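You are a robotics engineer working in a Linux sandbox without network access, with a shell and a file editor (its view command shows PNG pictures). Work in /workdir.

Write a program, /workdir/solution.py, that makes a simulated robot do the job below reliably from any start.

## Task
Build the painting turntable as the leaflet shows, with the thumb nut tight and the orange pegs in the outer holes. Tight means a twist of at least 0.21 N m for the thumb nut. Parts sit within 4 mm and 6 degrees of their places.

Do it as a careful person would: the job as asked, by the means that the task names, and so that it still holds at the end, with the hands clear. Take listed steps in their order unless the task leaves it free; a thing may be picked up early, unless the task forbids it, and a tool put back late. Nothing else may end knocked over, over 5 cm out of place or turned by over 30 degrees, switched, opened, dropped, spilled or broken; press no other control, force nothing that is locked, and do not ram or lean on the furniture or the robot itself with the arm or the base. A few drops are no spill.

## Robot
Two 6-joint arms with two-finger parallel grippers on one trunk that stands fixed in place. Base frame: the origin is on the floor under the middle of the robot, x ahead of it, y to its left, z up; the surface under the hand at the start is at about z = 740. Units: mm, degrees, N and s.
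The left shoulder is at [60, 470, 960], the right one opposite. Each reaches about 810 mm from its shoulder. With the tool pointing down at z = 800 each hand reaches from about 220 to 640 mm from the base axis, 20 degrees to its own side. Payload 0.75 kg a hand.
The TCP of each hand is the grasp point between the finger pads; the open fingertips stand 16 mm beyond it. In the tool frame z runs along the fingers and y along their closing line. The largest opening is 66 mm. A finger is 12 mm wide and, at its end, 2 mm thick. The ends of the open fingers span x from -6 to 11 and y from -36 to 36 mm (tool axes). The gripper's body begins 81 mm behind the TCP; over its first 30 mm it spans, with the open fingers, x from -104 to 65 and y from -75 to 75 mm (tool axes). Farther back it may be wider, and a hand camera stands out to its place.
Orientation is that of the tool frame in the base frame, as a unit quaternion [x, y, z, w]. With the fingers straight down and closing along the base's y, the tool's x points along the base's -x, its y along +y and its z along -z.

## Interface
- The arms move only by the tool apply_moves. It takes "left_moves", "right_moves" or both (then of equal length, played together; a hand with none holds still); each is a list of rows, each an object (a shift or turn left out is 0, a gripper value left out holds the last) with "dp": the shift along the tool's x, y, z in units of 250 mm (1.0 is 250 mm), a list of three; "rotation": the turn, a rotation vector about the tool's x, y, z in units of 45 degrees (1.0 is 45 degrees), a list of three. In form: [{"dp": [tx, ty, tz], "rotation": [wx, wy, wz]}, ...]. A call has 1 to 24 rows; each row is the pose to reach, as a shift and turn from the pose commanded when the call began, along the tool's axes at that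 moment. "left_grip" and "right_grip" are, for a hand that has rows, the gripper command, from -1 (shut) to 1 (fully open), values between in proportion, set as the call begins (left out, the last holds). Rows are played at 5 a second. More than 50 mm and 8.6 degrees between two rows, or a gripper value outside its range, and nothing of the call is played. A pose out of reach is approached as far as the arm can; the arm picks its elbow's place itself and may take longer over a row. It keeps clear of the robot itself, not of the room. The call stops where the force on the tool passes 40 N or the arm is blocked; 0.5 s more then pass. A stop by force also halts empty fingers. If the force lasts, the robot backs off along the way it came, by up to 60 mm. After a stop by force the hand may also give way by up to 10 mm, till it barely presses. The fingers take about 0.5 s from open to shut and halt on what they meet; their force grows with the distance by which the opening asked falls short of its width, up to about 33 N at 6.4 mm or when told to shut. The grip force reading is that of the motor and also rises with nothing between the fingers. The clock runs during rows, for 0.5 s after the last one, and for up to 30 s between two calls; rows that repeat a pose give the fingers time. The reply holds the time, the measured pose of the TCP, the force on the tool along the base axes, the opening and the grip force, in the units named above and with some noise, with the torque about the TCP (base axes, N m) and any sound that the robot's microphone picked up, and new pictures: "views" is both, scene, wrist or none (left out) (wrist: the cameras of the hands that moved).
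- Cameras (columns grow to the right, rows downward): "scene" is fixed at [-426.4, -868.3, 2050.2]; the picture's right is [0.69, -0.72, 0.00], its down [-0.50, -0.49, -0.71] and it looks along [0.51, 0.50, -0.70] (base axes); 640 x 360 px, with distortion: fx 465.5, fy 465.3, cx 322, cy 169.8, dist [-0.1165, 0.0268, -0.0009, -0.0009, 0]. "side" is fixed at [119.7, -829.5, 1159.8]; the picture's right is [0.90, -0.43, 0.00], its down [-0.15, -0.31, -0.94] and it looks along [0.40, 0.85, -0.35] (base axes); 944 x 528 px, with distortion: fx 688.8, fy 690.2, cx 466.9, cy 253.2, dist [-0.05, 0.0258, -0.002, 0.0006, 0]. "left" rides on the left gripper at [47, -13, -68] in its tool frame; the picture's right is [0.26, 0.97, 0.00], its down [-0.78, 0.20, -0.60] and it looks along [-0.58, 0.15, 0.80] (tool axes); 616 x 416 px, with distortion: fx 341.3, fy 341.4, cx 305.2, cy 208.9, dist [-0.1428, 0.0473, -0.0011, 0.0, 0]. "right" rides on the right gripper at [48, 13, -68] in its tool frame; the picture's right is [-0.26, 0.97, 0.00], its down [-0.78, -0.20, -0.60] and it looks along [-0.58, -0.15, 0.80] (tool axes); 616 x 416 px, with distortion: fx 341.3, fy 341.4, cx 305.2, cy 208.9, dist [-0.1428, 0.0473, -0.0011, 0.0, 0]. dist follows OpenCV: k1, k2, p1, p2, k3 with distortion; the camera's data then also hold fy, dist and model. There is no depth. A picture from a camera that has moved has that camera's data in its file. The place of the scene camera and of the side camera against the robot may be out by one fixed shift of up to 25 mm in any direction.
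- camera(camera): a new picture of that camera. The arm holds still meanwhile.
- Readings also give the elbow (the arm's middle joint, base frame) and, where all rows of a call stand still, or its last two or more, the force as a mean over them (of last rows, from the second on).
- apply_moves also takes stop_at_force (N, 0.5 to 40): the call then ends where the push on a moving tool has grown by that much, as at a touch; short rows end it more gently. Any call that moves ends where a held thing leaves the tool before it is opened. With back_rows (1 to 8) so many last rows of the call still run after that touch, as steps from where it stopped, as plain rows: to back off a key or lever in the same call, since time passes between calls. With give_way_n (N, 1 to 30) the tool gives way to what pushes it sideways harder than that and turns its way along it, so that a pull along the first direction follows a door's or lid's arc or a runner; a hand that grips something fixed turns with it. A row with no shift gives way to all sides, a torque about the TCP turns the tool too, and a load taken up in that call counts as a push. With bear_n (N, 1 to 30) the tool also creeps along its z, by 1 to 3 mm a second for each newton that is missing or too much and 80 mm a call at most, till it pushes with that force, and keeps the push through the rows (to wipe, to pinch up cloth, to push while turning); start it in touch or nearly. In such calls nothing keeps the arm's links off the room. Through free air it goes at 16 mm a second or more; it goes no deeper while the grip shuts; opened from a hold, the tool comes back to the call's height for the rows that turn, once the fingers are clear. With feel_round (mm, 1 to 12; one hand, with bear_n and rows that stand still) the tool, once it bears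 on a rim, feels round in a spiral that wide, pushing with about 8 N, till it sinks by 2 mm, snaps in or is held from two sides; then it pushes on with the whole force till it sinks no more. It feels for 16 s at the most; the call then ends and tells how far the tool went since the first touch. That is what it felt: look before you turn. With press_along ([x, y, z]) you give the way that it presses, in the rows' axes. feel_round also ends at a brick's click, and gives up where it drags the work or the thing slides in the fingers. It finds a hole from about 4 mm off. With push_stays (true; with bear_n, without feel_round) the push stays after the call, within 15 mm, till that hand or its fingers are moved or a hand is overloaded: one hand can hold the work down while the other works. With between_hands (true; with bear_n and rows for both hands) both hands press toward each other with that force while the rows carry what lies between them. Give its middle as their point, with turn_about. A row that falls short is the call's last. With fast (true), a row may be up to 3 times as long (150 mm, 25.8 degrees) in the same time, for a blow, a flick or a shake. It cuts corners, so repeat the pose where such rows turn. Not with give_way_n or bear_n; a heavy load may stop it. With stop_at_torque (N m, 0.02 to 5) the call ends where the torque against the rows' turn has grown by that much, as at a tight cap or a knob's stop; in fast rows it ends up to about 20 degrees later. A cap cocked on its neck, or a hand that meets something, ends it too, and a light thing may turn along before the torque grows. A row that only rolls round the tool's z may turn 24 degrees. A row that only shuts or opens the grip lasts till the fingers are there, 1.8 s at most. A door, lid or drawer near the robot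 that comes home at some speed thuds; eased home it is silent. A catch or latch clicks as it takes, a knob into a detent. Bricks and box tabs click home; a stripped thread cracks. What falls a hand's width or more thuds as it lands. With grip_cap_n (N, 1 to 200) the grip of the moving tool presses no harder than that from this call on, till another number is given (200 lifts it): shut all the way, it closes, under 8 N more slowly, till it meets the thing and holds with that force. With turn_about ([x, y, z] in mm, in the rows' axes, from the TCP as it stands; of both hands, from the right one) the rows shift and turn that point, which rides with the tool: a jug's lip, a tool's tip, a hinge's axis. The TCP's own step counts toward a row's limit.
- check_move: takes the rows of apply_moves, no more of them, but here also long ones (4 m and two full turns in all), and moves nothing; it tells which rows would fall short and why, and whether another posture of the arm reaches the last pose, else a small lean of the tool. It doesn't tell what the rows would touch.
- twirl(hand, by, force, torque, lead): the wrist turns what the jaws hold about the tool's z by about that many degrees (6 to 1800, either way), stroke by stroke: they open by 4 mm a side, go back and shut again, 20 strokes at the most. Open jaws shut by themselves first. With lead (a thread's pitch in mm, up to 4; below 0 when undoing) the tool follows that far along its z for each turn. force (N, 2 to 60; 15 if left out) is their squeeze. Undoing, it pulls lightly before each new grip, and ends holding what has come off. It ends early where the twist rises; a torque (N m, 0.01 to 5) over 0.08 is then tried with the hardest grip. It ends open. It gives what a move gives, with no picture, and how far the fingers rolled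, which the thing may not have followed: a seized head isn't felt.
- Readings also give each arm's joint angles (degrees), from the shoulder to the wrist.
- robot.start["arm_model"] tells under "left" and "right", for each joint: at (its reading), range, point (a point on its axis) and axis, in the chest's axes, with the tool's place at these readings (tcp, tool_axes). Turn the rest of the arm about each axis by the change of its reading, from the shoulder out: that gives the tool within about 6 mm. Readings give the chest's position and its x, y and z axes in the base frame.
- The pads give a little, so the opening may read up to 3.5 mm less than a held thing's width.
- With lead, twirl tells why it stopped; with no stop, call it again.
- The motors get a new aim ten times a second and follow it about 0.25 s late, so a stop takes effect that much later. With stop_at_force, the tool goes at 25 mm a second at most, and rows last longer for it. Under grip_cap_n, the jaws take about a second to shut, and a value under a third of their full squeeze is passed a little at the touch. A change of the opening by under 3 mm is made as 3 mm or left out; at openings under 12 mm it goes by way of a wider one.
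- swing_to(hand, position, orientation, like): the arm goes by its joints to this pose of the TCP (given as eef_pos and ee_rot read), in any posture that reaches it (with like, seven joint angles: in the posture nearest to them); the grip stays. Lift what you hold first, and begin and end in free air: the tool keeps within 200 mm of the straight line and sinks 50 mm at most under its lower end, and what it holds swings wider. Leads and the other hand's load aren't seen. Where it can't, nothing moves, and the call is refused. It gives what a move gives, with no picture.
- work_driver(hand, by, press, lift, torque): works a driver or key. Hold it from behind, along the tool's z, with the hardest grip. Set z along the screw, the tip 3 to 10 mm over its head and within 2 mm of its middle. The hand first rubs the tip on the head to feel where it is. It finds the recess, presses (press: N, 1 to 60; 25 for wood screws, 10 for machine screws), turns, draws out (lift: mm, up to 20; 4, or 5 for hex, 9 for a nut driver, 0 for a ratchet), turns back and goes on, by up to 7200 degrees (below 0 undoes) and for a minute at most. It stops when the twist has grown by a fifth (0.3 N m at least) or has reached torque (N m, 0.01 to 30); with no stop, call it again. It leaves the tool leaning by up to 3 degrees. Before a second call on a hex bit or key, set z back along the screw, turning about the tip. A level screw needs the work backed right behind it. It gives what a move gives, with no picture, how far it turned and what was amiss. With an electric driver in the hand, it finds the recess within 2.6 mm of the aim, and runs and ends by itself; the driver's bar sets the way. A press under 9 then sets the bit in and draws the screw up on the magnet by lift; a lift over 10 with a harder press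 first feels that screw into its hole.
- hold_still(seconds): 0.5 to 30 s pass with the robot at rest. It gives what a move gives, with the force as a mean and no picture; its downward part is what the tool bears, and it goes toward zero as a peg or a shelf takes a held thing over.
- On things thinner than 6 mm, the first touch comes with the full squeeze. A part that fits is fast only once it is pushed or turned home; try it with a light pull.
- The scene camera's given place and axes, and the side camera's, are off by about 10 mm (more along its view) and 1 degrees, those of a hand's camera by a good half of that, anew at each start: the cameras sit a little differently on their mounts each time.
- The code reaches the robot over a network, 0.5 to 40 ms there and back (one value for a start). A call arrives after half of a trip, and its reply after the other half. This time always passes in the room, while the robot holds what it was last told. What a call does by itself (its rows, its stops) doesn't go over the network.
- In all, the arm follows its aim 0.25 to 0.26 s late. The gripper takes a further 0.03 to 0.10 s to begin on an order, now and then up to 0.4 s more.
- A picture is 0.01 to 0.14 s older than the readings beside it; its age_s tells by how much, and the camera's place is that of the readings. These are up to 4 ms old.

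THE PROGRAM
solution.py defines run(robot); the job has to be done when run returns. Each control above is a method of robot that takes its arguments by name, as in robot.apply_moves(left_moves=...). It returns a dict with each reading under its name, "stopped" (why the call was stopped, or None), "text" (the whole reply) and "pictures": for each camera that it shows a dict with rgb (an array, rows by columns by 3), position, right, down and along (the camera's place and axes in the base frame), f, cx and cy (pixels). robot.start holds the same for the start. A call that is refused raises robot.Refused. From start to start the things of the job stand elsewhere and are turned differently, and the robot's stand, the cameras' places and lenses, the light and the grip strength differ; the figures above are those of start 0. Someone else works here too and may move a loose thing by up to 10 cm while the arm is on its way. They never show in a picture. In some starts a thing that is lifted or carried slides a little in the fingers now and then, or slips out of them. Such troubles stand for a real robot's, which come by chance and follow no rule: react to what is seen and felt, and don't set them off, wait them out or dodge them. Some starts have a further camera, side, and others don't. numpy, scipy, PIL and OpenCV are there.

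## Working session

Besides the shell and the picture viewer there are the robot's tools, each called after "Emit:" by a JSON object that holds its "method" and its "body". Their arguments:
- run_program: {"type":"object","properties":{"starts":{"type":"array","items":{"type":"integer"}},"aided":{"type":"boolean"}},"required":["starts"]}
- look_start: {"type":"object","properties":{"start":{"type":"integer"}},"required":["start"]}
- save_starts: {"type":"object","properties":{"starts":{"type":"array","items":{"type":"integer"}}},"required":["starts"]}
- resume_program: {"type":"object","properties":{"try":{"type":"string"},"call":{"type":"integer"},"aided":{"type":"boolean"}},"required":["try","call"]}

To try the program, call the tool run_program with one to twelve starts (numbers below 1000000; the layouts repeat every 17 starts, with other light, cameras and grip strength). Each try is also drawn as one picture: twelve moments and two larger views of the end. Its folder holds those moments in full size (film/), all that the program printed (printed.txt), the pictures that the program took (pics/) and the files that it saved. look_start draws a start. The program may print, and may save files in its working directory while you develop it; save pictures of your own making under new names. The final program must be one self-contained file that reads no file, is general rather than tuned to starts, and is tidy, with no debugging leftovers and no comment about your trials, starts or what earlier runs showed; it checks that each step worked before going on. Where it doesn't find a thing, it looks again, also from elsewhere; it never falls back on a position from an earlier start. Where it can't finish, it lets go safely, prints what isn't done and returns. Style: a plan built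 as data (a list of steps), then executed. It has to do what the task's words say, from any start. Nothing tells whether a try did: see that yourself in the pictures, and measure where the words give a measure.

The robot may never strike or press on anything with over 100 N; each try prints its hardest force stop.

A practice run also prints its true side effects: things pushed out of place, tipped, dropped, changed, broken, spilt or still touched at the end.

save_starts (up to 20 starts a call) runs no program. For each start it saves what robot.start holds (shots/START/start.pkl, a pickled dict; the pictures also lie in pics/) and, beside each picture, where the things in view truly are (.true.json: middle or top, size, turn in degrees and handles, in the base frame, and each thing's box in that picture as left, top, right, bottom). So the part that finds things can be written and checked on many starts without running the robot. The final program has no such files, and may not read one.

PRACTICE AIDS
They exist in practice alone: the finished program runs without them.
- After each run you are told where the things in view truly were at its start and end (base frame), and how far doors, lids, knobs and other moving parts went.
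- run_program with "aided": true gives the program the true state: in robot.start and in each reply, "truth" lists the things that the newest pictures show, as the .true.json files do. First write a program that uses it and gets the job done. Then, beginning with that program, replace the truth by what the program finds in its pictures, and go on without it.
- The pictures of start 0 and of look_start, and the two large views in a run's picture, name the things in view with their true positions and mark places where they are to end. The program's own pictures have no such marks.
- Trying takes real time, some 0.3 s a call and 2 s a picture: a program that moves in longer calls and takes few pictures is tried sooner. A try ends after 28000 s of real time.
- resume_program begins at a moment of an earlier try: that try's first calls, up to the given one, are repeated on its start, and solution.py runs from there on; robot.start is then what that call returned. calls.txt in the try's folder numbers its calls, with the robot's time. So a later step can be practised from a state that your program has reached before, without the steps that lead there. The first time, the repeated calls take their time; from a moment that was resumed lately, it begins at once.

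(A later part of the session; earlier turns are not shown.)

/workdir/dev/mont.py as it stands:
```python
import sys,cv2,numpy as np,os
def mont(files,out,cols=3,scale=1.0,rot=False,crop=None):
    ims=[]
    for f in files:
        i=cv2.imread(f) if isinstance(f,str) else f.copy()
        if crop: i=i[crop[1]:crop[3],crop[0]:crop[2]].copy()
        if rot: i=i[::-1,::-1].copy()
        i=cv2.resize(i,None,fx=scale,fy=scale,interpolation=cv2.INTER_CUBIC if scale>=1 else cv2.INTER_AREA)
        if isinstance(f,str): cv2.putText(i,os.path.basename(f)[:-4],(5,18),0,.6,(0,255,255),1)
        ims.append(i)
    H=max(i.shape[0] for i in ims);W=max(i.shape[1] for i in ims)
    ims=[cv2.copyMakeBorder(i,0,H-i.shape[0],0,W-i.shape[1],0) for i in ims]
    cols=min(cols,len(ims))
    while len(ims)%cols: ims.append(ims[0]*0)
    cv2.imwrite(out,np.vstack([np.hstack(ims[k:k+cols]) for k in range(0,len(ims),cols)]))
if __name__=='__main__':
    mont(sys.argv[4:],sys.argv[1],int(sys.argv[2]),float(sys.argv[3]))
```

View /workdir/tmp/m179.png

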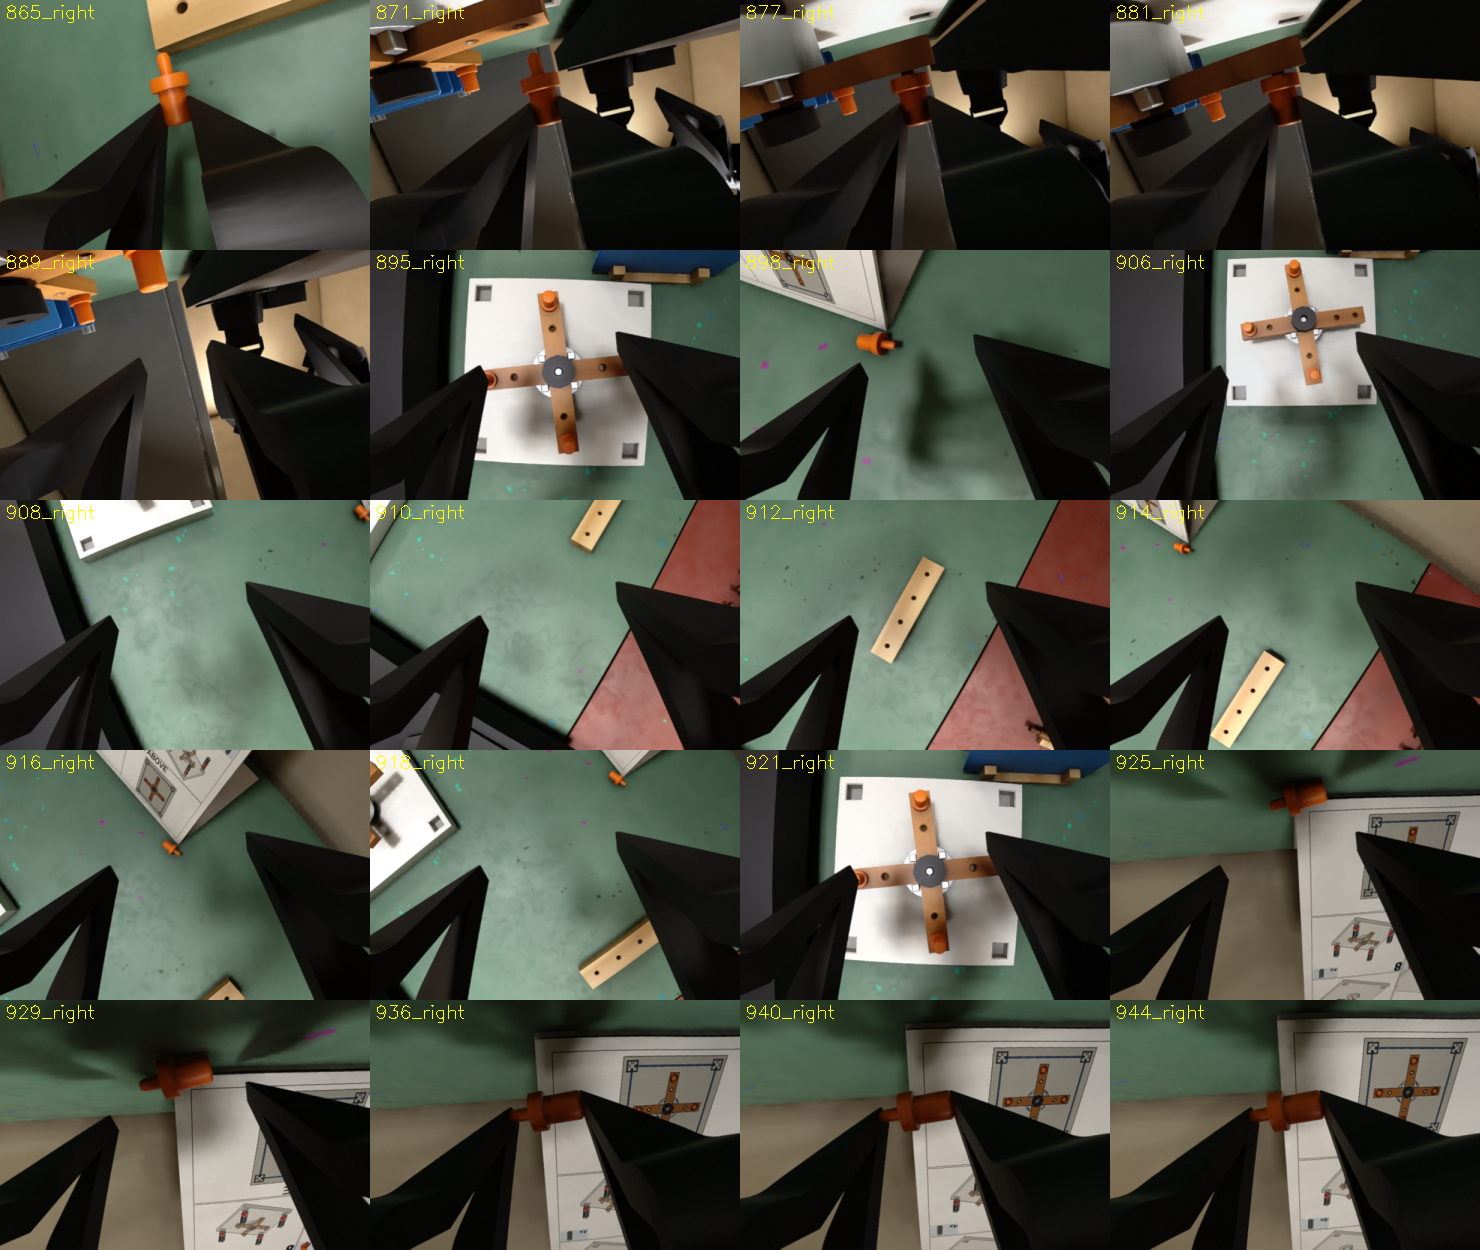

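```bash
cd /workdir && sed -n 112,204p src/h_building.py; cat src/j_plan.py; cat dev/runner.py; sed -n 198,212p src/c_shapes.py; sed -n 264,310p src/c_shapes.py
```

```text
                if self.see_work(picture, half):
                    if not turning or self.see_cross(picture, 44, self.bench.solids(*turning)):
                        return
        raise Trouble('the base and what it carries are not seen')

    # -- moving the base

    def way_gap(self, thing, way):
        """How near a thing lies to the way that the base is slid along."""
        points = thing.shape.points_at(thing.pose) * (1, 1, 0)
        return min(BASE.gap_to(put(inv(pose), points) * (1, 1, 0) - UP) for pose in way)

    def plan_way(self):
        """Poses of the base from where it is to where both arms reach all of it."""
        start = self.bench.base.pose
        fixed = [thing for thing in self.bench.things if thing.shape in (RACK, PANEL, POST)]
        for y in range(45, -21, -5):
            goal, bend = shift(WORK_X, y, at(start)[2]) @ turn('z', WORK_YAW), start.copy()
            bend[:2, 3] = np.minimum(at(start)[:2], (WORK_X + 85, y))
            way = [between(a, b, share) for a, b in ((start, bend), (bend, goal))
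                   for share in np.linspace(0, 1, int(apart(a, b) / 7) + 2)[1:]]
            if all(self.way_gap(thing, way[::-2]) > min(12, self.way_gap(thing, [start]) - 1) for thing in fixed):
                break
        return way

    def free_places(self, arm, thing):
        """Poses for a thing, resting as it does, on a free spot near the arm or in a free slot of the rack."""
        if thing.shape is PANEL:
            taken = [at(panel.pose) for panel in self.bench.loose(PANEL) if panel is not thing]
            return [slot @ same for slot in self.slots for same in PANELS.alike
                    if all(norm(at(slot) - point) > 20 for point in taken)]
        drop = TABLE - put(thing.pose, thing.shape.skin)[:, 2].min()
        resting = turn('z', -yaw_of(thing.pose)) @ shift(*-thing.middle[:2], drop) @ thing.pose
        spots = [shift(x, arm.sign * y) for x in range(270, 500, 25) for y in range(175, 480, 25)]
        around = block_shape('', (-45, 45), (-45, 45), (0, 30), 15.0)

        def worth(spot):
            gap = self.bench.clearance(around, lifted(spot, TABLE), (thing,))
            return gap - norm(at(spot)[:2] - (380, arm.sign * 250)) / 30
        spot = max(spots, key=worth)
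        return [spot @ yaw @ resting for yaw in ROUND]

    def rake(self, arm, thing):
        """Draws a flat part a little nearer, with the shut fingertips in one of its holes."""
        top, best = put(thing.pose, thing.shape.skin)[:, 2].max(), (np.inf, None)
        for hole, swing, tilt in itertools.product(thing.kind.holes, spread(40, 10), range(20, 57, 4)):
            point = np.r_[put(thing.pose, (hole, 0, 0))[:2], top]
            outward = shift(*point) @ turn('z', bearing_of(point - arm.shoulder) + swing)
            ends = [hold_at(outward @ shift(-distance), -tilt) for distance in (0, RAKE)]
            grasps = [self.rate(arm, tool, 0, (thing,)) for tool in ends]
            if all(grasps):
                gap = self.bench.clearance(thing.shape, ends[1] @ inv(ends[0]) @ thing.pose, (thing,))
                best = min(best, (sum(grasp.cost for grasp in grasps) - gap / 5, ends), key=lambda entry: entry[0])
        if best[1] is None:
            raise Trouble('there is no way to take the %s' % thing.shape.name)
        start, end = best[1]
        note('  rake', thing.pose, start, end, best[0])  # dbg
        hold = inv(thing.pose) @ start
        arm.grip(WIDEST)
        if not self.see_again(thing, [self.look_from(arm, lifted(start, HOVER))], 10):
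            self.lose(thing)
        arm.grip(0)
        arm.settle(lifted(thing.pose @ hold, 10), 1.0)
        arm.peck(lifted(thing.pose @ hold, -2), 4)
        for share in np.linspace(0, 1, 7):
            arm.steer(lifted(between(thing.pose @ hold, end, share), -2), force=-2 * UP)
        self.rise(arm, 40)
        arm.grip(WIDEST)
        self.bench.things.remove(thing)
        self.survey(arm)

    def move_aside(self, arm, thing, places):
        """Brings a part to one of the places; one that cannot be gripped only comes nearer."""
        usual = TILTS if abs(thing.pose[2, 2]) > 0.5 else LYING_TILTS
        for tilts, grips in ((usual, thing.kind.grips), (TILTS, thing.kind.far_grips)):
            if grips and self.choose_grasp(arm, thing, places, tilts, HOVER, grips):
                self.take(arm, thing, places, tilts, HOVER, grips)
                return self.set_down(arm, places)
        return self.rake(arm, thing)

    def clear_way(self):
        way = self.plan_way()
        note('way', way[-1])  # dbg
        for _ in range(12):
            things = [thing for shape in (BEARING, *TURNING) for thing in self.bench.loose(shape)
                      if self.way_gap(thing, way) < min(18, self.way_gap(thing, [self.bench.base.pose]) - 2)]
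            if not things:
                return
            arm = self.use('right')
            self.move_aside(arm, things[0], self.free_places(arm, things[0]))
        raise Trouble('the way of the base does not get clear')

    def take_pin(self, arm, way):


# ---------------------------------------------------------------- the plan

SOCKET_DEPTH = 16.0
POST_TILTS = (0, -12, 12, -24, -36, -46)
ON_BASE, ON_HUB = (BASE, 0), (HUB, 0)
STUD = HUB_HEIGHT - HUB_BODY
NUT_SEAT = Seat(NUT, ON_HUB, shift(z=HUB_BODY + ARM_HEIGHT), STUD - ARM_HEIGHT, (0,))
PLAN = [
    ('calibrate the hands', Builder.calibrate),
    ('find the parts', Builder.find_parts),
    ('clear the way of the base', Builder.clear_way),
    ('draw the base nearer', Builder.draw_base),
    ('measure the base', Builder.measure_base),
    ('fit the bearing', Builder.fit, Seat(BEARING, ON_BASE, shift(), PIN_HEIGHT)),
    ('fit the hub', Builder.fit, Seat(HUB, ON_BASE, shift(z=BEARING_HEIGHT), PIN_HEIGHT - BEARING_HEIGHT)),
    ('fit the lower cross arm', Builder.fit, Seat(CROSS_ARM, ON_HUB, shift(z=HUB_BODY), STUD)),
    ('fit the upper cross arm', Builder.fit,
     Seat(CROSS_ARM, ON_HUB, shift(z=HUB_BODY) @ turn('z', 90) @ FLIPPED, STUD - ARM_HEIGHT / 2)),
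    ('hold the cross', Builder.hold_cross),
    ('start the thumb nut', Builder.start_nut, NUT_SEAT),
    ('tighten the thumb nut', Builder.tighten_nut, NUT_SEAT),
    ('let go of the cross', Builder.free_cross),
    ('measure the cross', Builder.measure_cross),
    *[('fit peg %d' % number, Builder.fit,
       Seat(PEG, (CROSS_ARM, bar), (FLIPPED if bar else shift()) @ shift(end * OUTER_HOLE, 0, ARM_HEIGHT - PEG_PIN),
            PEG_PIN, push=2.0))
      for number, (bar, end) in enumerate(itertools.product((0, 1), (1, -1)), 1)],
    ('square the cross with the base', Builder.square_cross),
    *[('fit post %d' % number, Builder.fit,
       Seat(POST, ON_BASE, shift(x * SOCKETS, y * SOCKETS, -SOCKET_DEPTH), SOCKET_DEPTH, POST_TILTS))
      for number, (x, y) in enumerate([(1, -1), (-1, -1), (1, 1), (-1, 1)], 1)],
    *[('fit panel %d' % number, Builder.fit,
       Seat(PANEL, ON_BASE, turn('z', yaw) @ shift(0, -SOCKETS), POST_HEIGHT - SOCKET_DEPTH, TILTS[:11]))
      for number, yaw in enumerate([0, 90, 270, 180], 1)],
    ('look the turntable over', Builder.inspect),
]


def run(robot):
    builder = Builder(robot)
    done = len(list(itertools.takewhile(builder.carry_out, PLAN)))
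    builder.stand_clear()
    if done < len(PLAN):
        print('Not done: ' + '; '.join(step[0] for step in PLAN[done:]))
    else:
        print('The turntable is built.')
import os
os.environ.setdefault('OMP_NUM_THREADS','1'); os.environ.setdefault('OPENBLAS_NUM_THREADS','1')
import sys,pickle,time,json,traceback,io
import sol
from sol import *
cv2.setNumThreads(1)
class Proxy:
    def __init__(s,robot): s.r=robot; s.start=robot.start; s.Refused=robot.Refused
    def __getattr__(s,name):
        f=getattr(s.r,name)
        def g(**k):
            sol.CALLS[0]+=1; r=f(**k)
            t=r.get('text','')
            for l in t.splitlines():
                if any(w in l.lower() for w in ('sound','heard','stopped','reach','slid','left the')): note('!!',l[:200])
            return r
        return g
SHARED={'shape:'+s.name:s for s in list(KINDS)+[BASE,LEAFLET,RACK,STAND,hand_shape(22)]}
class P(pickle.Pickler):
    def persistent_id(s,o):
        if isinstance(o,Proxy): return 'robot'
        if isinstance(o,Shape) and o.name!='hand': return 'shape:'+o.name
def load(f,robot):
    class U(pickle.Unpickler):
        def persistent_load(s,i): return robot if i=='robot' else SHARED[i]
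    return U(open(f,'rb')).load()
def save(b,f):
    for a in b.arms.values(): a.reply={k:v for k,v in a.reply.items() if k!='pictures'}
    P(open(f,'wb')).dump(b)
def run(robot):
    cfg=json.load(open('/workdir/dev/cfg.json')); robot=Proxy(robot); sol.LOG[0]=open('log.txt','w'); t0=time.time()
    first=0
    if cfg.get('state'):
        b=load(cfg['state'],robot); first,sol.CALLS[0]=map(int,os.path.basename(cfg['state'])[:-4].split('_')[1:])
        first=cfg.get('first',first)
        for a in b.arms.values(): a.__dict__.setdefault('station',None); a.__dict__.setdefault('free_height',740)
        if not hasattr(b,'slots'):
            import glob
            b.slots=[p.pose for p in load(glob.glob(os.path.dirname(cfg['state'])+'/state_2_*')[0],robot).bench.loose(PANEL)]
        for t in cfg.get('do',[]): exec(t,dict(vars(sol),b=b))
    else: b=Builder(robot)
    if cfg.get('script'):
        exec(open(cfg['script']).read(),dict(vars(sol),b=b,robot=robot,save=save)); return
    sol.TRIES=cfg.get('tries',sol.TRIES)
    for i in range(first,min(len(PLAN),cfg.get('last',99))):
        note('=== step',i,PLAN[i][0],'wall %.0f cpu %.0f'%(time.time()-t0,time.process_time()))
        try:
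            if not b.carry_out(PLAN[i]): print('failed in step',i); b.stand_clear(); return
        except Exception: note(traceback.format_exc()); print('crashed in step',i,traceback.format_exc()[-400:]); return
        save(b,'state_%d_%d.pkl'%(i+1,sol.CALLS[0]))
    if not cfg.get('last'): b.stand_clear()
    print('done wall %.0f cpu %.0f calls %d'%(time.time()-t0,time.process_time(),sol.CALLS[0]))
    shape.paint(ring(11, NUT_HEIGHT, 14), ring(15.6, 9, 12))
    return shape


def peg_shape():
    shape = Shape('peg', 'orange', 1.5)
    shape.drum(2.9, (0, PEG_PIN), top=0, sides=0.7, bottom=0.3)
    shape.drum(9, (PEG_PIN, PEG_COLLAR), top=0.7)
    shape.drum(6.5, (PEG_COLLAR, PEG_HEIGHT), bottom=0.3)
    shape.paint(ring(4, PEG_HEIGHT, 6), ring(9, 13, 10), ring(7.7, PEG_COLLAR, 8),
                ring(6.5, 21, 8), ring(6.5, 29, 8))
    return shape


def strip_shape():


def finger_pieces(width, side):
    """The corners of the convex pieces of one finger, in the tool's axes."""
    sections = [((-1.7, 8.3), (-0.2, 1.3), 15.8), ((-9.2, 12.7), (1.8, 10.4), -5),
                ((-20.2, 18.8), (4.5, 23.5), -34), ((-29.2, 28.8), (6, 30), -50),
                ((-22, 22), (6, 30), -76)]
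    slices = [cuboid(xs, side * (np.array(ys) + width / 2), [z]) for xs, ys, z in sections]
    return [np.r_[a, b] for a, b in zip(slices, slices[1:])]


def fingertips_shape(width):
    shape = Shape('fingertips', spacing=1.2)
    for side in (-1, 1):
        outline = np.array([(-12.6, 2.9, -14.8), (-1.6, -0.2, 16), (8.3, -0.2, 16),
                            (8.3, 1.2, 16), (12.5, 10.3, -4.8)])
        outline[:, 1] = side * (outline[:, 1] + width / 2)
        for a, b, weight in zip(outline, outline[1:], (0.3, 2.0, 0.0, 0.6)):
            shape.line(a, b, weight)
    return shape


@lru_cache(None)
def hand_shape(width):
    """The fingers, the rail, both camera housings and the wrist."""
    shape = Shape('hand', 'black', 7.0)
    pieces = finger_pieces(width, -1) + finger_pieces(width, 1)
    pieces += [cuboid((-24, 24), (-77, 77), (-100, -76)), cuboid((20, 65), (-24, 24), (-95, -72)),
               cuboid((-118, -40), (-26, 26), (-140, -97)), cuboid((-40, 40), (-40, 40), (-230, -100))]
    for corners in pieces:
        shape.body(corners)
        for i, j in itertools.combinations(range(8), 2):
            if i ^ j in (1, 2, 4):
                shape.line(corners[i], corners[j])
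    return shape


BASE, BEARING, HUB, CROSS_ARM = base_shape(), bearing_shape(), hub_shape(), cross_arm_shape()
NUT, PEG, STRIP, POST, PANEL = nut_shape(), peg_shape(), strip_shape(), post_shape(), panel_shape()
NOTCH, LEAFLET = notch_shape(), leaflet_shape()
RACK = block_shape('rack', (-72, 72), (-73, 73), (0, RACK_FLOOR + SLOT_DEPTH), 12.0)
STAND = block_shape('robot stand', (-300, 178), (-700, 700), (0, 98), 500.0)
NO_SOLIDS = np.zeros((0, MOST_FACES, 4))
```

```bash
cd /workdir && P=runs/077_start180/pics; ls $P | grep -v json | awk -F_ '$1>150 && $1<520' | tr '\n' ' '; cat tmp/ed.py; cat dev/off.py; cat build.py
```

```text
173_right.png 176_right.png 179_right.png 182_right.png 187_left.png 189_left.png 192_left.png 195_left.png 200_right.png 204_right.png 208_right.png 216_right.png 219_right.png 226_right.png 233_right.png 239_right.png 244_right.png 248_right.png 252_right.png 263_right.png 265_right.png 267_right.png 269_right.png 271_right.png 273_right.png 275_right.png 278_right.png 282_right.png 285_right.png 295_right.png 297_right.png 300_right.png 302_right.png 304_right.png 306_right.png 308_right.png 311_right.png 315_right.png 323_right.png 325_right.png 327_right.png 329_right.png 331_right.png 333_right.png 336_right.png 339_right.png 343_right.png 346_right.png 353_right.png 364_right.png 367_right.png 370_right.png 377_right.png 380_right.png 388_right.png 394_right.png 400_right.png 403_right.png 407_right.png 410_right.png 417_right.png 419_right.png 423_right.png 429_right.png 436_right.png 440_right.png 443_right.png 446_right.png 453_right.png 455_right.png 461_right.png 466_right.png 472_right.png 475_right.png 486_right.png 489_right.png 496_right.png 507_right.png 510_right.png 513_right.png A,B,C,D,E,F,G,H,I=['/workdir/src/'+n+'.py' for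 n in 'a_geometry b_arm c_shapes d_picture e_calibration f_finding g_handling h_building i_fitting'.split()]
J='/workdir/src/j_plan.py'
def sub(p,a,b,n=1):
    s=open(p).read(); assert s.count(a)>=1,(p,a); assert n==0 or s.count(a)==1,('many',p,a); open(p,'w').write(s.replace(a,b))
def cut(p,a,z,new):
    s=open(p).read(); i=s.index(a); j=s.index(z,i+1) if z else len(s); open(p,'w').write(s[:i]+new+s[j:])
import os
os.environ.setdefault('OMP_NUM_THREADS','1'); os.environ.setdefault('OPENBLAS_NUM_THREADS','1')
import sys; sys.path.insert(0,'/workdir/dev')
from dbg import *
import runner,sol
sol.LOG[0]=None
def state(f): return runner.load(f,None)
def snapload(f):
    p,items,others=pickle.load(open(f,'rb')); return p,[(SHAPES.get(n),po) for n,po in items],others
def rect(p,pose,half=(20,20),s=15,grid=5,g=.5):
    xs=(np.arange(2*half[0]*s)+.5)/s-half[0]; ys=half[1]-(np.arange(2*half[1]*s)+.5)/s
    pts=np.dstack(np.meshgrid(xs,ys,[0.])); u=p.project(put(pose,pts)).astype('f4')
    im=cv2.remap(bgr(p,g),u[...,0],u[...,1],cv2.INTER_CUBIC)
    for x in np.arange(-200,200,grid):
        for y in np.arange(-200,200,grid):
            c=(int((x+half[0])*s),int((half[1]-y)*s))
            cv2.circle(im,c,2 if (x or y) else 4,(0,255,255) if (x%10 or y%10) else (255,0,255),-1)
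    return im
def pics(run,b,side,lo,hi):
    import json
    from PIL import Image
    arm=b.arms[side]; given=b.calibration.given[list(b.arms).index(side)]; out=[]
    for f in sorted(glob.glob('/workdir/runs/%s/pics/*_%s.png'%(run,side))):
        if lo<=int(os.path.basename(f).split('_')[0])<=hi:
            d=json.load(open(f[:-3]+'json')); d['rgb']=np.array(Image.open(f).convert('RGB'))
            j,w=arm.joints,arm.width
            arm.joints=arm.solve(camera_pose(d)@inv(given)); arm.width=66; arm.reply={'pictures':{side:d}}
            out.append(Picture(arm)); out[-1].name=os.path.basename(f); arm.joints,arm.width=j,w
    return out
import glob,sys,re
src=''.join(open(f).read() for f in sorted(glob.glob('/workdir/src/[a-z]_*.py')))
open('/workdir/dev/sol.py','w').write(src+'\n\n'+open('/workdir/dev/hooks.py').read())
clean=''.join(l for l in src.splitlines(True) if not l.rstrip().endswith('# dbg'))
open('/workdir/dev/final.py','w').write(clean)
if 'final' in sys.argv: open('/workdir/solution.py','w').write(clean)
```

View /workdir/runs/077_start180/film.png

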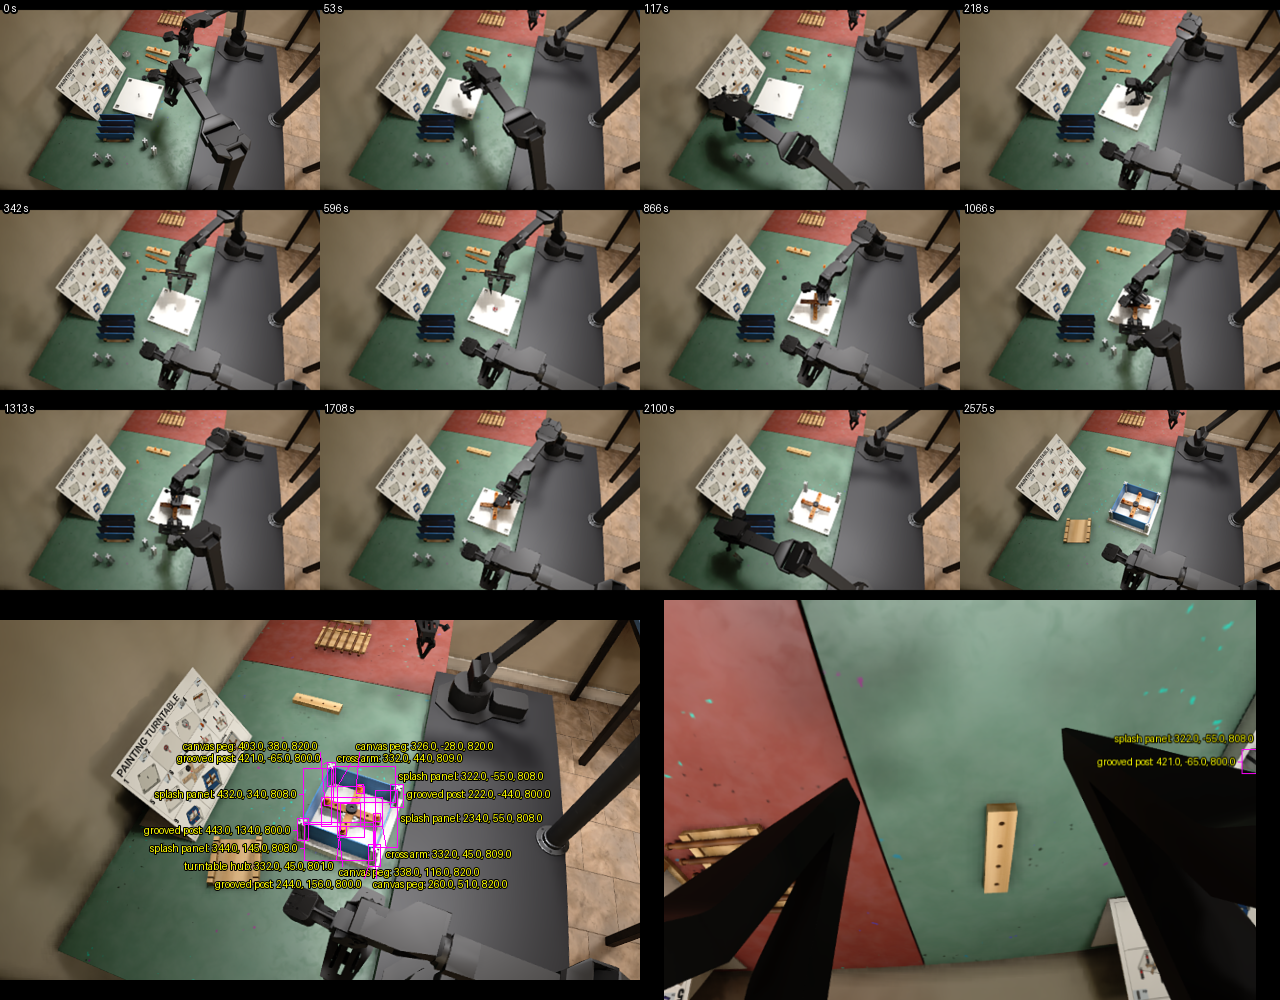

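```bash
cd /workdir && P=runs/077_start180/pics; python3 dev/mont.py tmp/m180.png 4 0.6 $(for n in 252 273 275 278 282 285 304 306 308 311 315 333 336 339 343 346 353 364 367 370; do echo $P/${n}_right.png; done)
```

```text
(no output)
```

View /workdir/tmp/m180.png

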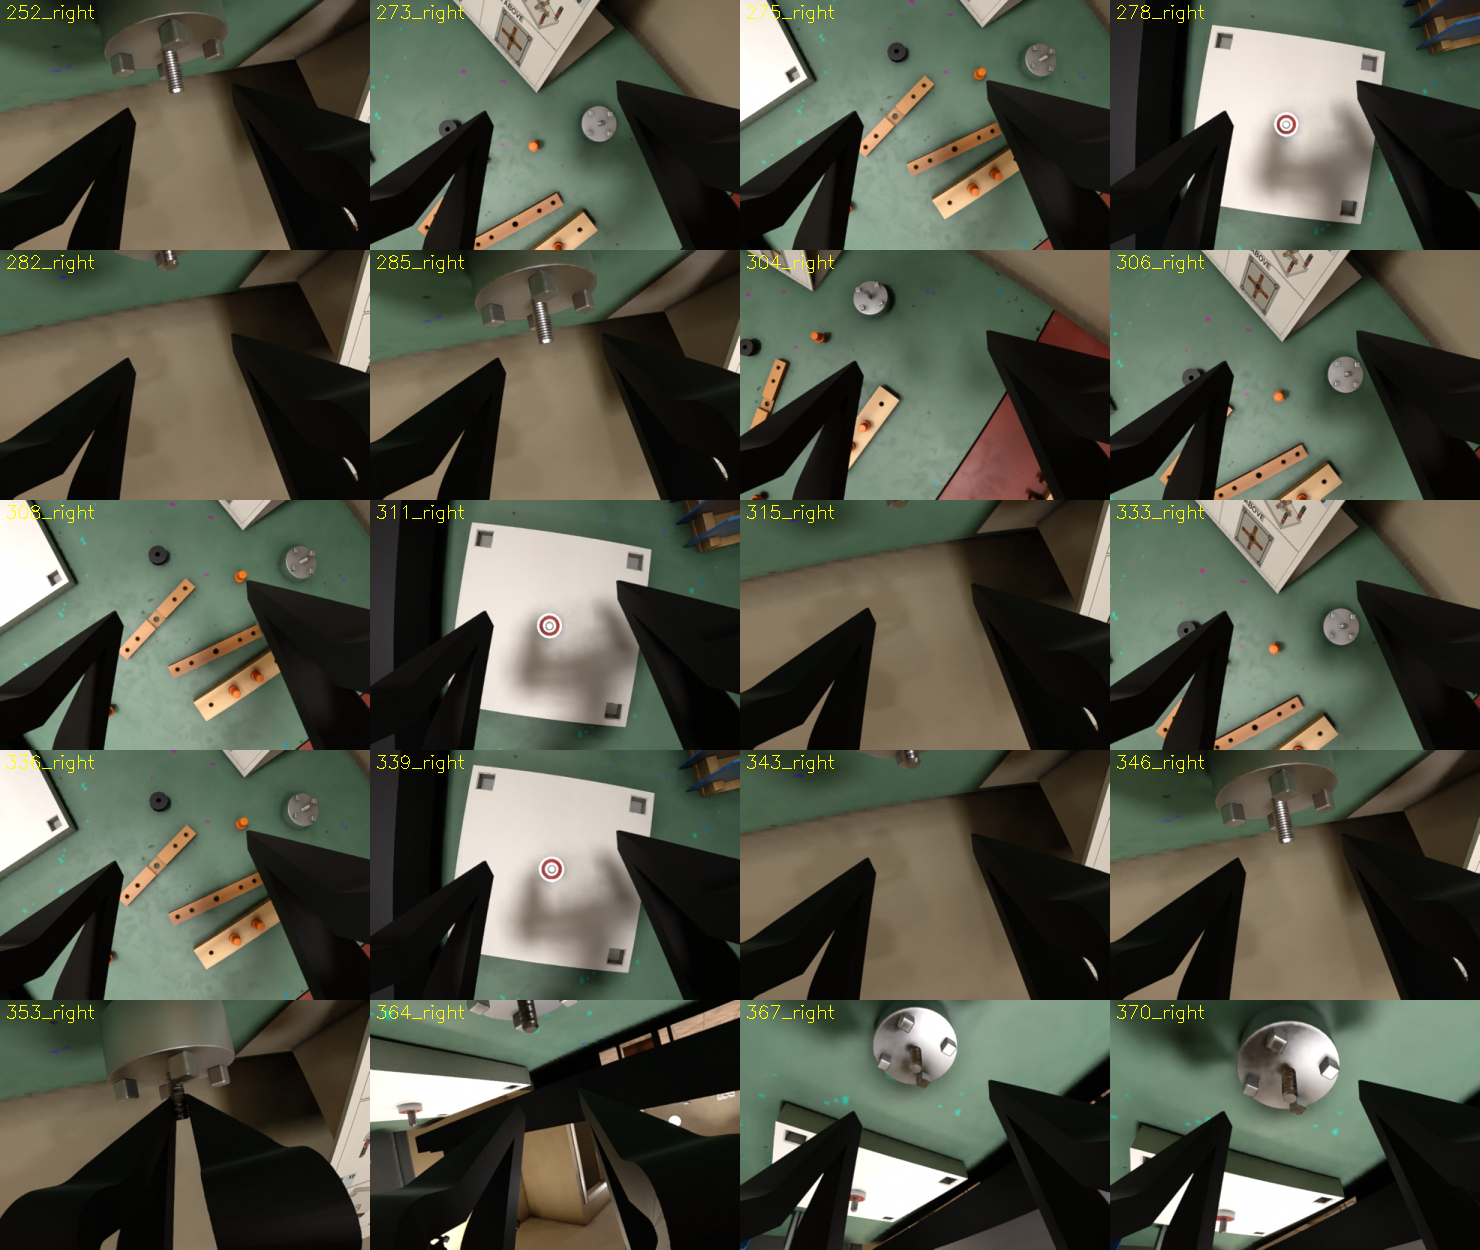

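```bash
cd /workdir && sed -n 136,262p src/d_picture.py; sed -n 186,250p src/f_finding.py; ls -d runs/07[56]*; ls runs/076_start163 | head -50 | tr '\n' ' '
```

```text
class Sight:
    """What one picture can show of a shape at a pose, and how that shifts with the pose."""

    def __init__(self, picture, shape, pose, others=NO_SOLIDS):
        self.picture, self.shape = picture, shape
        edges = shape.outline(put(inv(pose), at(picture.pose)))
        points = put(pose, np.r_[edges[:, :3], shape.spots])
        seen = picture.unblocked(points, shape.solids_at(pose))
        self.whole = edges[seen[:len(edges)], 6].sum()
        seen &= picture.in_view(points)
        if seen.any():
            seen[seen] = picture.unblocked(points[seen], others)
        self.edges, self.spots = edges[seen[:len(edges)]], shape.spots[seen[len(edges):]]
        self.weights = self.edges[:, 6]

    def trace(self, points, pose, pivot):
        """The points' pixels, and their change with a small step in the pivot's axes."""
        points = put(pose, points)
        moved = self.picture.project(points + 0.1 * np.r_[[[0, 0, 0]], pivot[:3, :3].T][:, None])
        slopes = (moved[1:] - moved[0]).transpose(1, 2, 0) / 0.1
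        turns = np.radians(np.cross(put(inv(pivot), points)[:, None], slopes))
        return moved[0], np.concatenate([slopes, turns], 2)

    def trace_edges(self, pose, pivot):
        pixels, slopes = self.trace(self.edges[:, :3], pose, pivot)
        along = np.einsum('nij,nj->ni', slopes[..., :3], self.edges[:, 3:6] @ (inv(pivot) @ pose)[:3, :3].T)
        return pixels, unit(along[:, ::-1] * (1, -1)), slopes

    def sharpness(self, pose, frame):
        """How well a shift in the frame's xz plane would show, in its worst direction."""
        if len(self.edges) < 5:
            return 0.0
        _, normals, slopes = self.trace_edges(pose, frame)
        rows = np.einsum('ni,nij->nj', normals, slopes)[:, [0, 2]]
        return np.linalg.eigvalsh((rows.T * self.weights) @ rows)[0]


@dataclass
class Fit:
    pose: np.ndarray
    match: float          # the share of the visible edges that were found where expected
    seen: float           # the share of the edges that the best picture could show
    tint: float           # how well the spots have the shape's colour
    certainty: np.ndarray  # the information matrix of a step in the pivot's axes

    def good(self, match=0.5, seen=0.2, tint=0.4):
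        return self.match >= match and self.seen >= seen and self.tint >= tint

    def sure(self, seen):
        """Enough for a thing that is expected there; shade may hide its edges, and glare its colour."""
        return any(self.good(match, seen, tint) for match, tint in ((0.35, 0.7), (0.45, 0.25), (0.6, 0.0)))


def grid(**halves):
    """Steps on a grid; each named axis has its half range and spacing."""
    axes = [spread(*halves[name]) if name in halves else [0.0]
            for name in ('x', 'y', 'z', 'rx', 'ry', 'rz')]
    return np.array(list(itertools.product(*axes)))


def seek(shape, poses, pictures, steps, fineness, others=NO_SOLIDS, pivot=None):
    """The best of the poses, each tried with all the small steps, and its score."""
    best = -np.inf, poses[0]
    for pose in poses:
        frame = shift(*at(pose)) if pivot is None else pivot
        lines, spots, weight, count = np.zeros(len(steps)), np.zeros(len(steps)), 15.0, 3.0
        for picture in pictures:
            sight = Sight(picture, shape, pose, others)
            if len(sight.edges) < 5:
                continue
            blur = 2.0 ** np.clip(round(np.log2(0.6 * fineness * picture.scale(at(pose)))), 0, 3)
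            pixels, normals, slopes = sight.trace_edges(pose, frame)
            wanted = np.c_[normals[:, 0] ** 2 - normals[:, 1] ** 2, 2 * normals.prod(1)]
            grain = sample(picture.grain(blur), pixels + np.tensordot(steps, slopes, (1, 2)))
            lines += np.minimum((grain * wanted).sum(2), 0.8) @ sight.weights
            weight += sight.weights.sum()
            if len(sight.spots):
                pixels, slopes = sight.trace(sight.spots, pose, frame)
                spots += sample(picture.colour(shape.colour),
                                pixels + np.tensordot(steps, slopes, (1, 2))).sum(1)
                count += len(pixels)
        scores = lines / weight + 0.5 * spots / count
        if scores.max() > best[0]:
            best = scores.max(), frame @ motion(steps[scores.argmax()]) @ inv(frame) @ pose
    return best[1], best[0]


def refine(views, pose, doubt, others=NO_SOLIDS, pivot=None, reach=2.0, expected=None):
    """Draws a pose onto the edges in the views, which are pairs of picture and shape.

    doubt is how far the pose, or the expected one, may be out along and about the
    pivot's axes; reach is how far, in mm, the edges are first looked for.
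    """
    pivot = shift(*at(pose)) if pivot is None else pivot
    start = pose if expected is None else expected
    prior, step = np.diag(1 / np.square(doubt)), step_of(inv(pivot) @ pose @ inv(start) @ pivot)
    for share in (1.0, 0.7, 0.5, 0.3, 0.0, 0.0):
        if share in (1.0, 0.3):
            sights = [Sight(picture, shape, pose, others) for picture, shape in views]
            sights = [sight for sight in sights if len(sight.edges) >= 5]
        if not sights:
            return Fit(start, 0.0, 0.0, 0.0, np.zeros((6, 6)))
        found = []
        for sight in sights:
            pixels, normals, slopes = sight.trace_edges(pose, pivot)
            span = round(max(2.0, share * reach * sight.picture.scale(at(pivot))))
            offsets, there = sight.picture.edge_near(pixels, normals, span)
            found.append(np.c_[np.einsum('ni,nij->nj', normals, slopes), offsets,
                               there * sight.weights, np.full(len(pixels), 0.4 * span)])
        rows, offsets, weights, width = np.split(np.vstack(found), [6, 7, 8], 1)
        change = np.zeros(6)
        for _ in range(4):
            misses = offsets - rows @ change[:, None]
            weighted = rows * weights / (1 + (misses / width) ** 2) ** 2
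            certainty = weighted.T @ rows
            change = np.linalg.solve(certainty + prior, weighted.T @ offsets[:, 0] - prior @ step)
        step += change
        pose = pivot @ motion(step) @ inv(pivot) @ start
    tints = [sample(s.picture.colour(s.shape.colour), s.picture.project(put(pose, s.spots))[None])[0]
             for s in sights if len(s.spots)]
    return Fit(pose, weights[np.abs(misses) < 1.2].sum() / sum(s.weights.sum() for s in sights),
               max(s.weights.sum() / s.whole for s in sights),
               np.concatenate(tints).mean() if tints else 1.0, certainty)

def best_views(shape, pose, pictures, others, count=4):
    def worth(picture):
        sight = Sight(picture, shape, pose, others)
        return sight.weights.sum() / max(sight.whole, 1) * picture.scale(at(pose))
    return sorted(pictures, key=worth, reverse=True)[:count]


RESTING = [3, 3, 1, 0.01, 0.01, 5]


def examine(shape, stances, pictures, others, half, swing=4.0, doubt=RESTING):
    """The best fit of a resting thing within half mm and swing degrees of one of the stances."""
    def steps(pose, half, swing, fineness):
        if shape in (BEARING, PEG) and abs(pose[2, 2]) > 0.9:
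            swing = 0.0
        return grid(x=(half, fineness), y=(half, fineness), rz=(swing, 100 / span * fineness))

    span = shape.span_at(stances[0])
    pictures = best_views(shape, stances[0], pictures, others)
    rough = sorted((seek(shape, [pose], pictures, steps(pose, half, swing, 2.0), 2.0, others)
                    for pose in stances), key=lambda found: -found[1])
    fits = []
    for pose, score in rough[:3]:
        if score > 0.8 * rough[0][1] or not fits:
            pose, _ = seek(shape, [pose], pictures, steps(pose, 3, 500 / span, 1.0), 1.0, others)
            fits.append(refine([(picture, shape) for picture in pictures], pose, doubt, others, reach=1.5))
    return max(fits, key=lambda fit: (fit.match + 0.3 * fit.tint) * min(1, fit.seen / 0.4))


def side_up(pose, pictures, others):
    """The pose of a cross arm, notch up or down as the edges across its top tell."""
    pose = pose if pose[2, 2] > 0 else pose @ FLIPPED
    _, score = seek(NOTCH, [pose], best_views(NOTCH, pose, pictures, others), grid(x=(1.5, 0.5)), 1.0, others)
    note('  notch', score)  # dbg
    return pose if score > 0.12 else pose @ FLIPPED


def find(kind, pictures, bench):
    """Adds the missing parts of a kind to the bench; returns places that may hide more."""
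    doubtful = []
    for place in candidates(kind, pictures, bench.things):
        known = [thing for thing in bench.things if thing.shape is kind.shape]
        if len(known) == kind.count:
            break
        spot = at(place) + UP * (kind.top - 2)
        if any(thing.shape.gap_to(put(inv(thing.pose), [spot])) < 6 for thing in known):
            continue
        others = bench.solids()
        stances = [place @ stance for stance in kind.stances]
        stances = [pose for pose in stances if distance_to(others, Thing(kind.shape, pose).middle[None]) > 0]
        if stances:
            swing = 4.0 if kind.patch[0] != kind.patch[1] else 0.0
            fit = examine(kind.shape, stances, pictures, others, 8.0, swing)
            if kind.shape is CROSS_ARM:
                fit.pose = side_up(fit.pose, pictures, others)
            fit.pose[2, 3] = min(stances, key=lambda pose: norm((pose - fit.pose)[2] * (9, 9, 9, 1)))[2, 3]
            thing = Thing(kind.shape, fit.pose)
            note('  find', kind.shape.name, fit)  # dbg
            if fit.good(0.56, 0.3, 0.3) and all(norm(thing.middle - other.middle) > 14 for other in known):
                bench.things.append(thing)
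            elif fit.tint > 0.3:
                doubtful.append((fit.match + 0.3 * fit.tint, spot))
    return [spot for _, spot in sorted(doubtful, key=lambda entry: -entry[0])]

runs/075_start148
runs/075_start149
runs/075_start150
runs/075_start151
runs/075_start152
runs/075_start153
runs/075_start154
runs/075_start155
runs/075_start156
runs/075_start157
runs/075_start158
runs/075_start159
runs/076_start160
runs/076_start161
runs/076_start162
runs/076_start163
runs/076_start164
runs/076_start165
runs/076_start166
runs/076_start167
runs/076_start168
runs/076_start169
runs/076_start170
runs/076_start171
calls.txt film film.png log.txt pics printed.txt snaps solution.py state_10_370.pkl state_11_422.pkl state_12_723.pkl state_13_728.pkl state_14_733.pkl state_15_773.pkl state_16_815.pkl state_17_859.pkl state_18_905.pkl state_19_926.pkl state_1_41.pkl state_20_968.pkl state_21_1010.pkl state_22_1052.pkl state_23_1097.pkl state_24_1151.pkl state_25_1205.pkl state_26_1258.pkl state_27_1310.pkl state_28_1318.pkl state_2_92.pkl state_3_92.pkl state_4_168.pkl state_5_187.pkl state_6_227.pkl state_7_289.pkl state_8_326.pkl state_9_360.pkl 
```

```bash
cd /workdir && sed -n 36,135p src/d_picture.py; cat dev/hooks.py
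```

```text
class Picture:
    """A picture of a hand camera, with the arm's state when it was taken."""

    def __init__(self, arm):
        data = arm.reply['pictures'][arm.side]
        self.arm, self.joints, self.width = arm, arm.joints.copy(), arm.width
        self.rgb = np.ascontiguousarray(data['rgb'])
        self.focal = np.array([data['f'], data.get('fy', data['f'])])
        self.centre = np.array([data['cx'], data['cy']])
        self.distortion = data.get('dist', np.zeros(5))
        self.place()

    def place(self, hide_fingers=True):
        """Sets the camera's pose and the fingers' mask from the calibration."""
        self.tool = self.arm.pose_at(self.joints)
        self.pose = self.tool @ self.arm.mount
        Picture.grain.cache_clear()
        free = np.ones(self.rgb.shape[:2], np.uint8)
        if hide_fingers:
            for side in (-1, 1):
                for corners in finger_pieces(self.width, side)[:3]:
                    cover(free, self.project(put(self.tool, corners), reach=1.1))
        self.free = cv2.erode(free, np.ones((5, 5)), borderValue=0)

    def project(self, points, reach=2.0):
        local = (points - at(self.pose)) @ self.pose[:3, :3]
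        flat = local[..., :2] / np.maximum(local[..., 2:], 3.0)
        x, y = flat[..., 0], flat[..., 1]
        k1, k2, p1, p2, _ = self.distortion
        r = np.minimum(x * x + y * y, reach)
        skew = np.stack([2 * p1 * x * y + p2 * (r + 2 * x * x),
                         2 * p2 * x * y + p1 * (r + 2 * y * y)], -1)
        flat = flat * (1 + k1 * r + k2 * r * r)[..., None] + skew * (r < reach)[..., None]
        return flat * self.focal + self.centre

    def scale(self, point):
        """Pixels to the mm at this point."""
        return self.focal[0] / max(norm(point - at(self.pose)), 30.0)

    def in_view(self, points):
        return sample(self.free, self.project(points)[None])[0] > 0

    def unblocked(self, points, solids):
        """Whether the camera's ray to each point misses all the solids."""
        if not len(solids):
            return np.ones(len(points), bool)
        eye = at(self.pose)
        outside = (solids[..., :3] @ eye + solids[..., 3] + 0.3)[..., None]
        slope = solids[..., :3] @ (points - eye).T
        share = -outside / np.where(np.abs(slope) < 1e-9, 1e-9, slope)
        enters = np.where(slope < 0, share, 0).max(1)
        leaves = np.where(slope >= 0, share, 1).min(1)
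        return ~((enters > 0) & (enters < np.minimum(leaves, 1))).any(0)

    @lru_cache(6)
    def mixed(self):
        return cv2.GaussianBlur(self.rgb.astype(np.float32) @ COLOUR_MIX.T, (0, 0), 0.6)

    @lru_cache(16)
    def grain(self, blur):
        """How clear an edge is at each pixel, times (cos, sin) of twice its direction."""
        if blur:
            return cv2.GaussianBlur(self.grain(0), (0, 0), blur) * np.float32(0.8 + 0.4 * blur)
        level = 8 * (self.mixed()[..., :1] + 25)
        gx, gy = cv2.Sobel(self.mixed(), -1, 1, 0) / level, cv2.Sobel(self.mixed(), -1, 0, 1) / level
        total = np.ones(3, np.float32)
        xx, yy, xy = (gx * gx) @ total, (gy * gy) @ total, (gx * gy) @ total
        return np.dstack([xx - yy, 2 * xy]) * (self.free / (xx + yy + 0.05 ** 2))[..., None]

    @lru_cache(24)
    def colour(self, name):
        """How well each pixel has the named colour, from 0 to 1."""
        smooth = cv2.GaussianBlur(self.rgb, (0, 0), 0.8)
        red, green, blue = cv2.split(smooth / self.arm.white.astype(np.float32) + 0.02)
        measures = np.log(red / green), np.log(blue / green), np.maximum(np.maximum(red, green), blue)
        share = self.free.astype(np.float32)
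        for values, (low, high), soft in zip(measures, COLOURS[name], (0.08, 0.08, 0.1)):
            share *= np.clip(0.5 + np.minimum(values - low, high - values) / soft, 0, 1)
        if name == 'grey':
            share[smooth.min(2) > 235] = 1
        return share

    def edge_near(self, pixels, normals, reach):
        """How far along each normal the best edge lies, and whether there is one."""
        steps = np.arange(-reach - 1.5, reach + 1.6, 0.5)
        lines = pixels[:, None] + steps[:, None] * normals[:, None]
        along = normals[:, None, ::-1] * (1, -1)
        profile = sum(sample(self.mixed(), lines + k * along) for k in (-1, 0, 1)) / 3
        change = norm(profile[:, 4:] - profile[:, :-4], axis=2)
        clear = (change / (profile[:, 2:-2, 0] + 25))[:, 1:-1]
        before, here, after = change[:, :-2], change[:, 1:-1], change[:, 2:]
        peak = (here >= before) & (here > after) & (here > 5) & (clear > 0.06)
        peak &= sample(self.free, lines[:, 3:-3]) > 0
        steps = steps[3:-3]
        merit = peak * np.sqrt(np.minimum(clear, 0.6)) * np.exp(-(steps / reach) ** 2)
        best = np.arange(len(pixels)), merit.argmax(1)
        bend = np.minimum(before[best] - 2 * here[best] + after[best], -1e-6)
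        return steps[best[1]] + 0.25 * (before[best] - after[best]) / bend, merit[best] > 0


import os as _os, time as _time
np.set_printoptions(suppress=True,precision=2,linewidth=200)
LOG=[None]; CALLS=[0]; SHOTS=[0]
def _fmt(x):
    if isinstance(x,Fit): return '[%s m%.2f s%.2f t%.2f]'%(_fmt(x.pose),x.match,x.seen,x.tint)
    if isinstance(x,np.ndarray) and x.shape==(4,4): return '(%.1f %.1f %.1f y%.1f l%.1f)'%(*at(x),yaw_of(x),lean_of(x))
    if isinstance(x,(float,np.floating)): return '%.2f'%x
    return str(x)
def note(*a):
    if LOG[0]: LOG[0].write('%4d '%CALLS[0]+' '.join(map(_fmt,a))+'\n'); LOG[0].flush()
def trace(arm,pose,learn,force):
    e=arm.miss(pose); r=pose[:3,:3]@step_of(inv(pose)@arm.pose)[3:]
    note('      .',arm.side[0],'z%.1f'%at(pose)[2],'e',e.round(1),'r',r.round(1),'dq',(arm.joints-arm.goal).round(2),'tr',(arm.command-arm.joints).round(1),'F',arm.force.round(0),'' if learn else 'hold',np.array(force).round(0) if np.any(force) else '')
def snap(name,p,items,others=None):
    if not LOG[0]: return
    im=cv2.resize((255*(p.rgb[...,::-1]/255.)**.7).astype('u1'),None,fx=2,fy=2,interpolation=cv2.INTER_CUBIC)
    for (shape,pose),col in zip(items,[(0,0,255),(255,255,0),(255,0,255)]*5):
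        si=Sight(p,shape,pose,NO_SOLIDS if others is None else others)
        for u in p.project(put(pose,si.edges[:,:3])):
            u=u*2+.5; cv2.circle(im,(int(u[0]*16),int(u[1]*16)),20,col,-1,cv2.LINE_AA,4)
    cv2.putText(im,'%d %s'%(CALLS[0],name),(5,25),0,.9,(0,255,255),2)
    _os.makedirs('snaps',exist_ok=True); cv2.imwrite('snaps/%04d_%s.jpg'%(CALLS[0],name.replace(' ','_')),im)
    import copy,pickle as _pk
    q=copy.copy(p); q.arm=copy.copy(p.arm); q.arm.robot=None; q.arm.reply=None; q.arm.load=None
    _pk.dump((q,[(sh.name,po) for sh,po in items],others),open('snaps/%04d_%s.pkl'%(CALLS[0],name.replace(' ','_')),'wb'))
```

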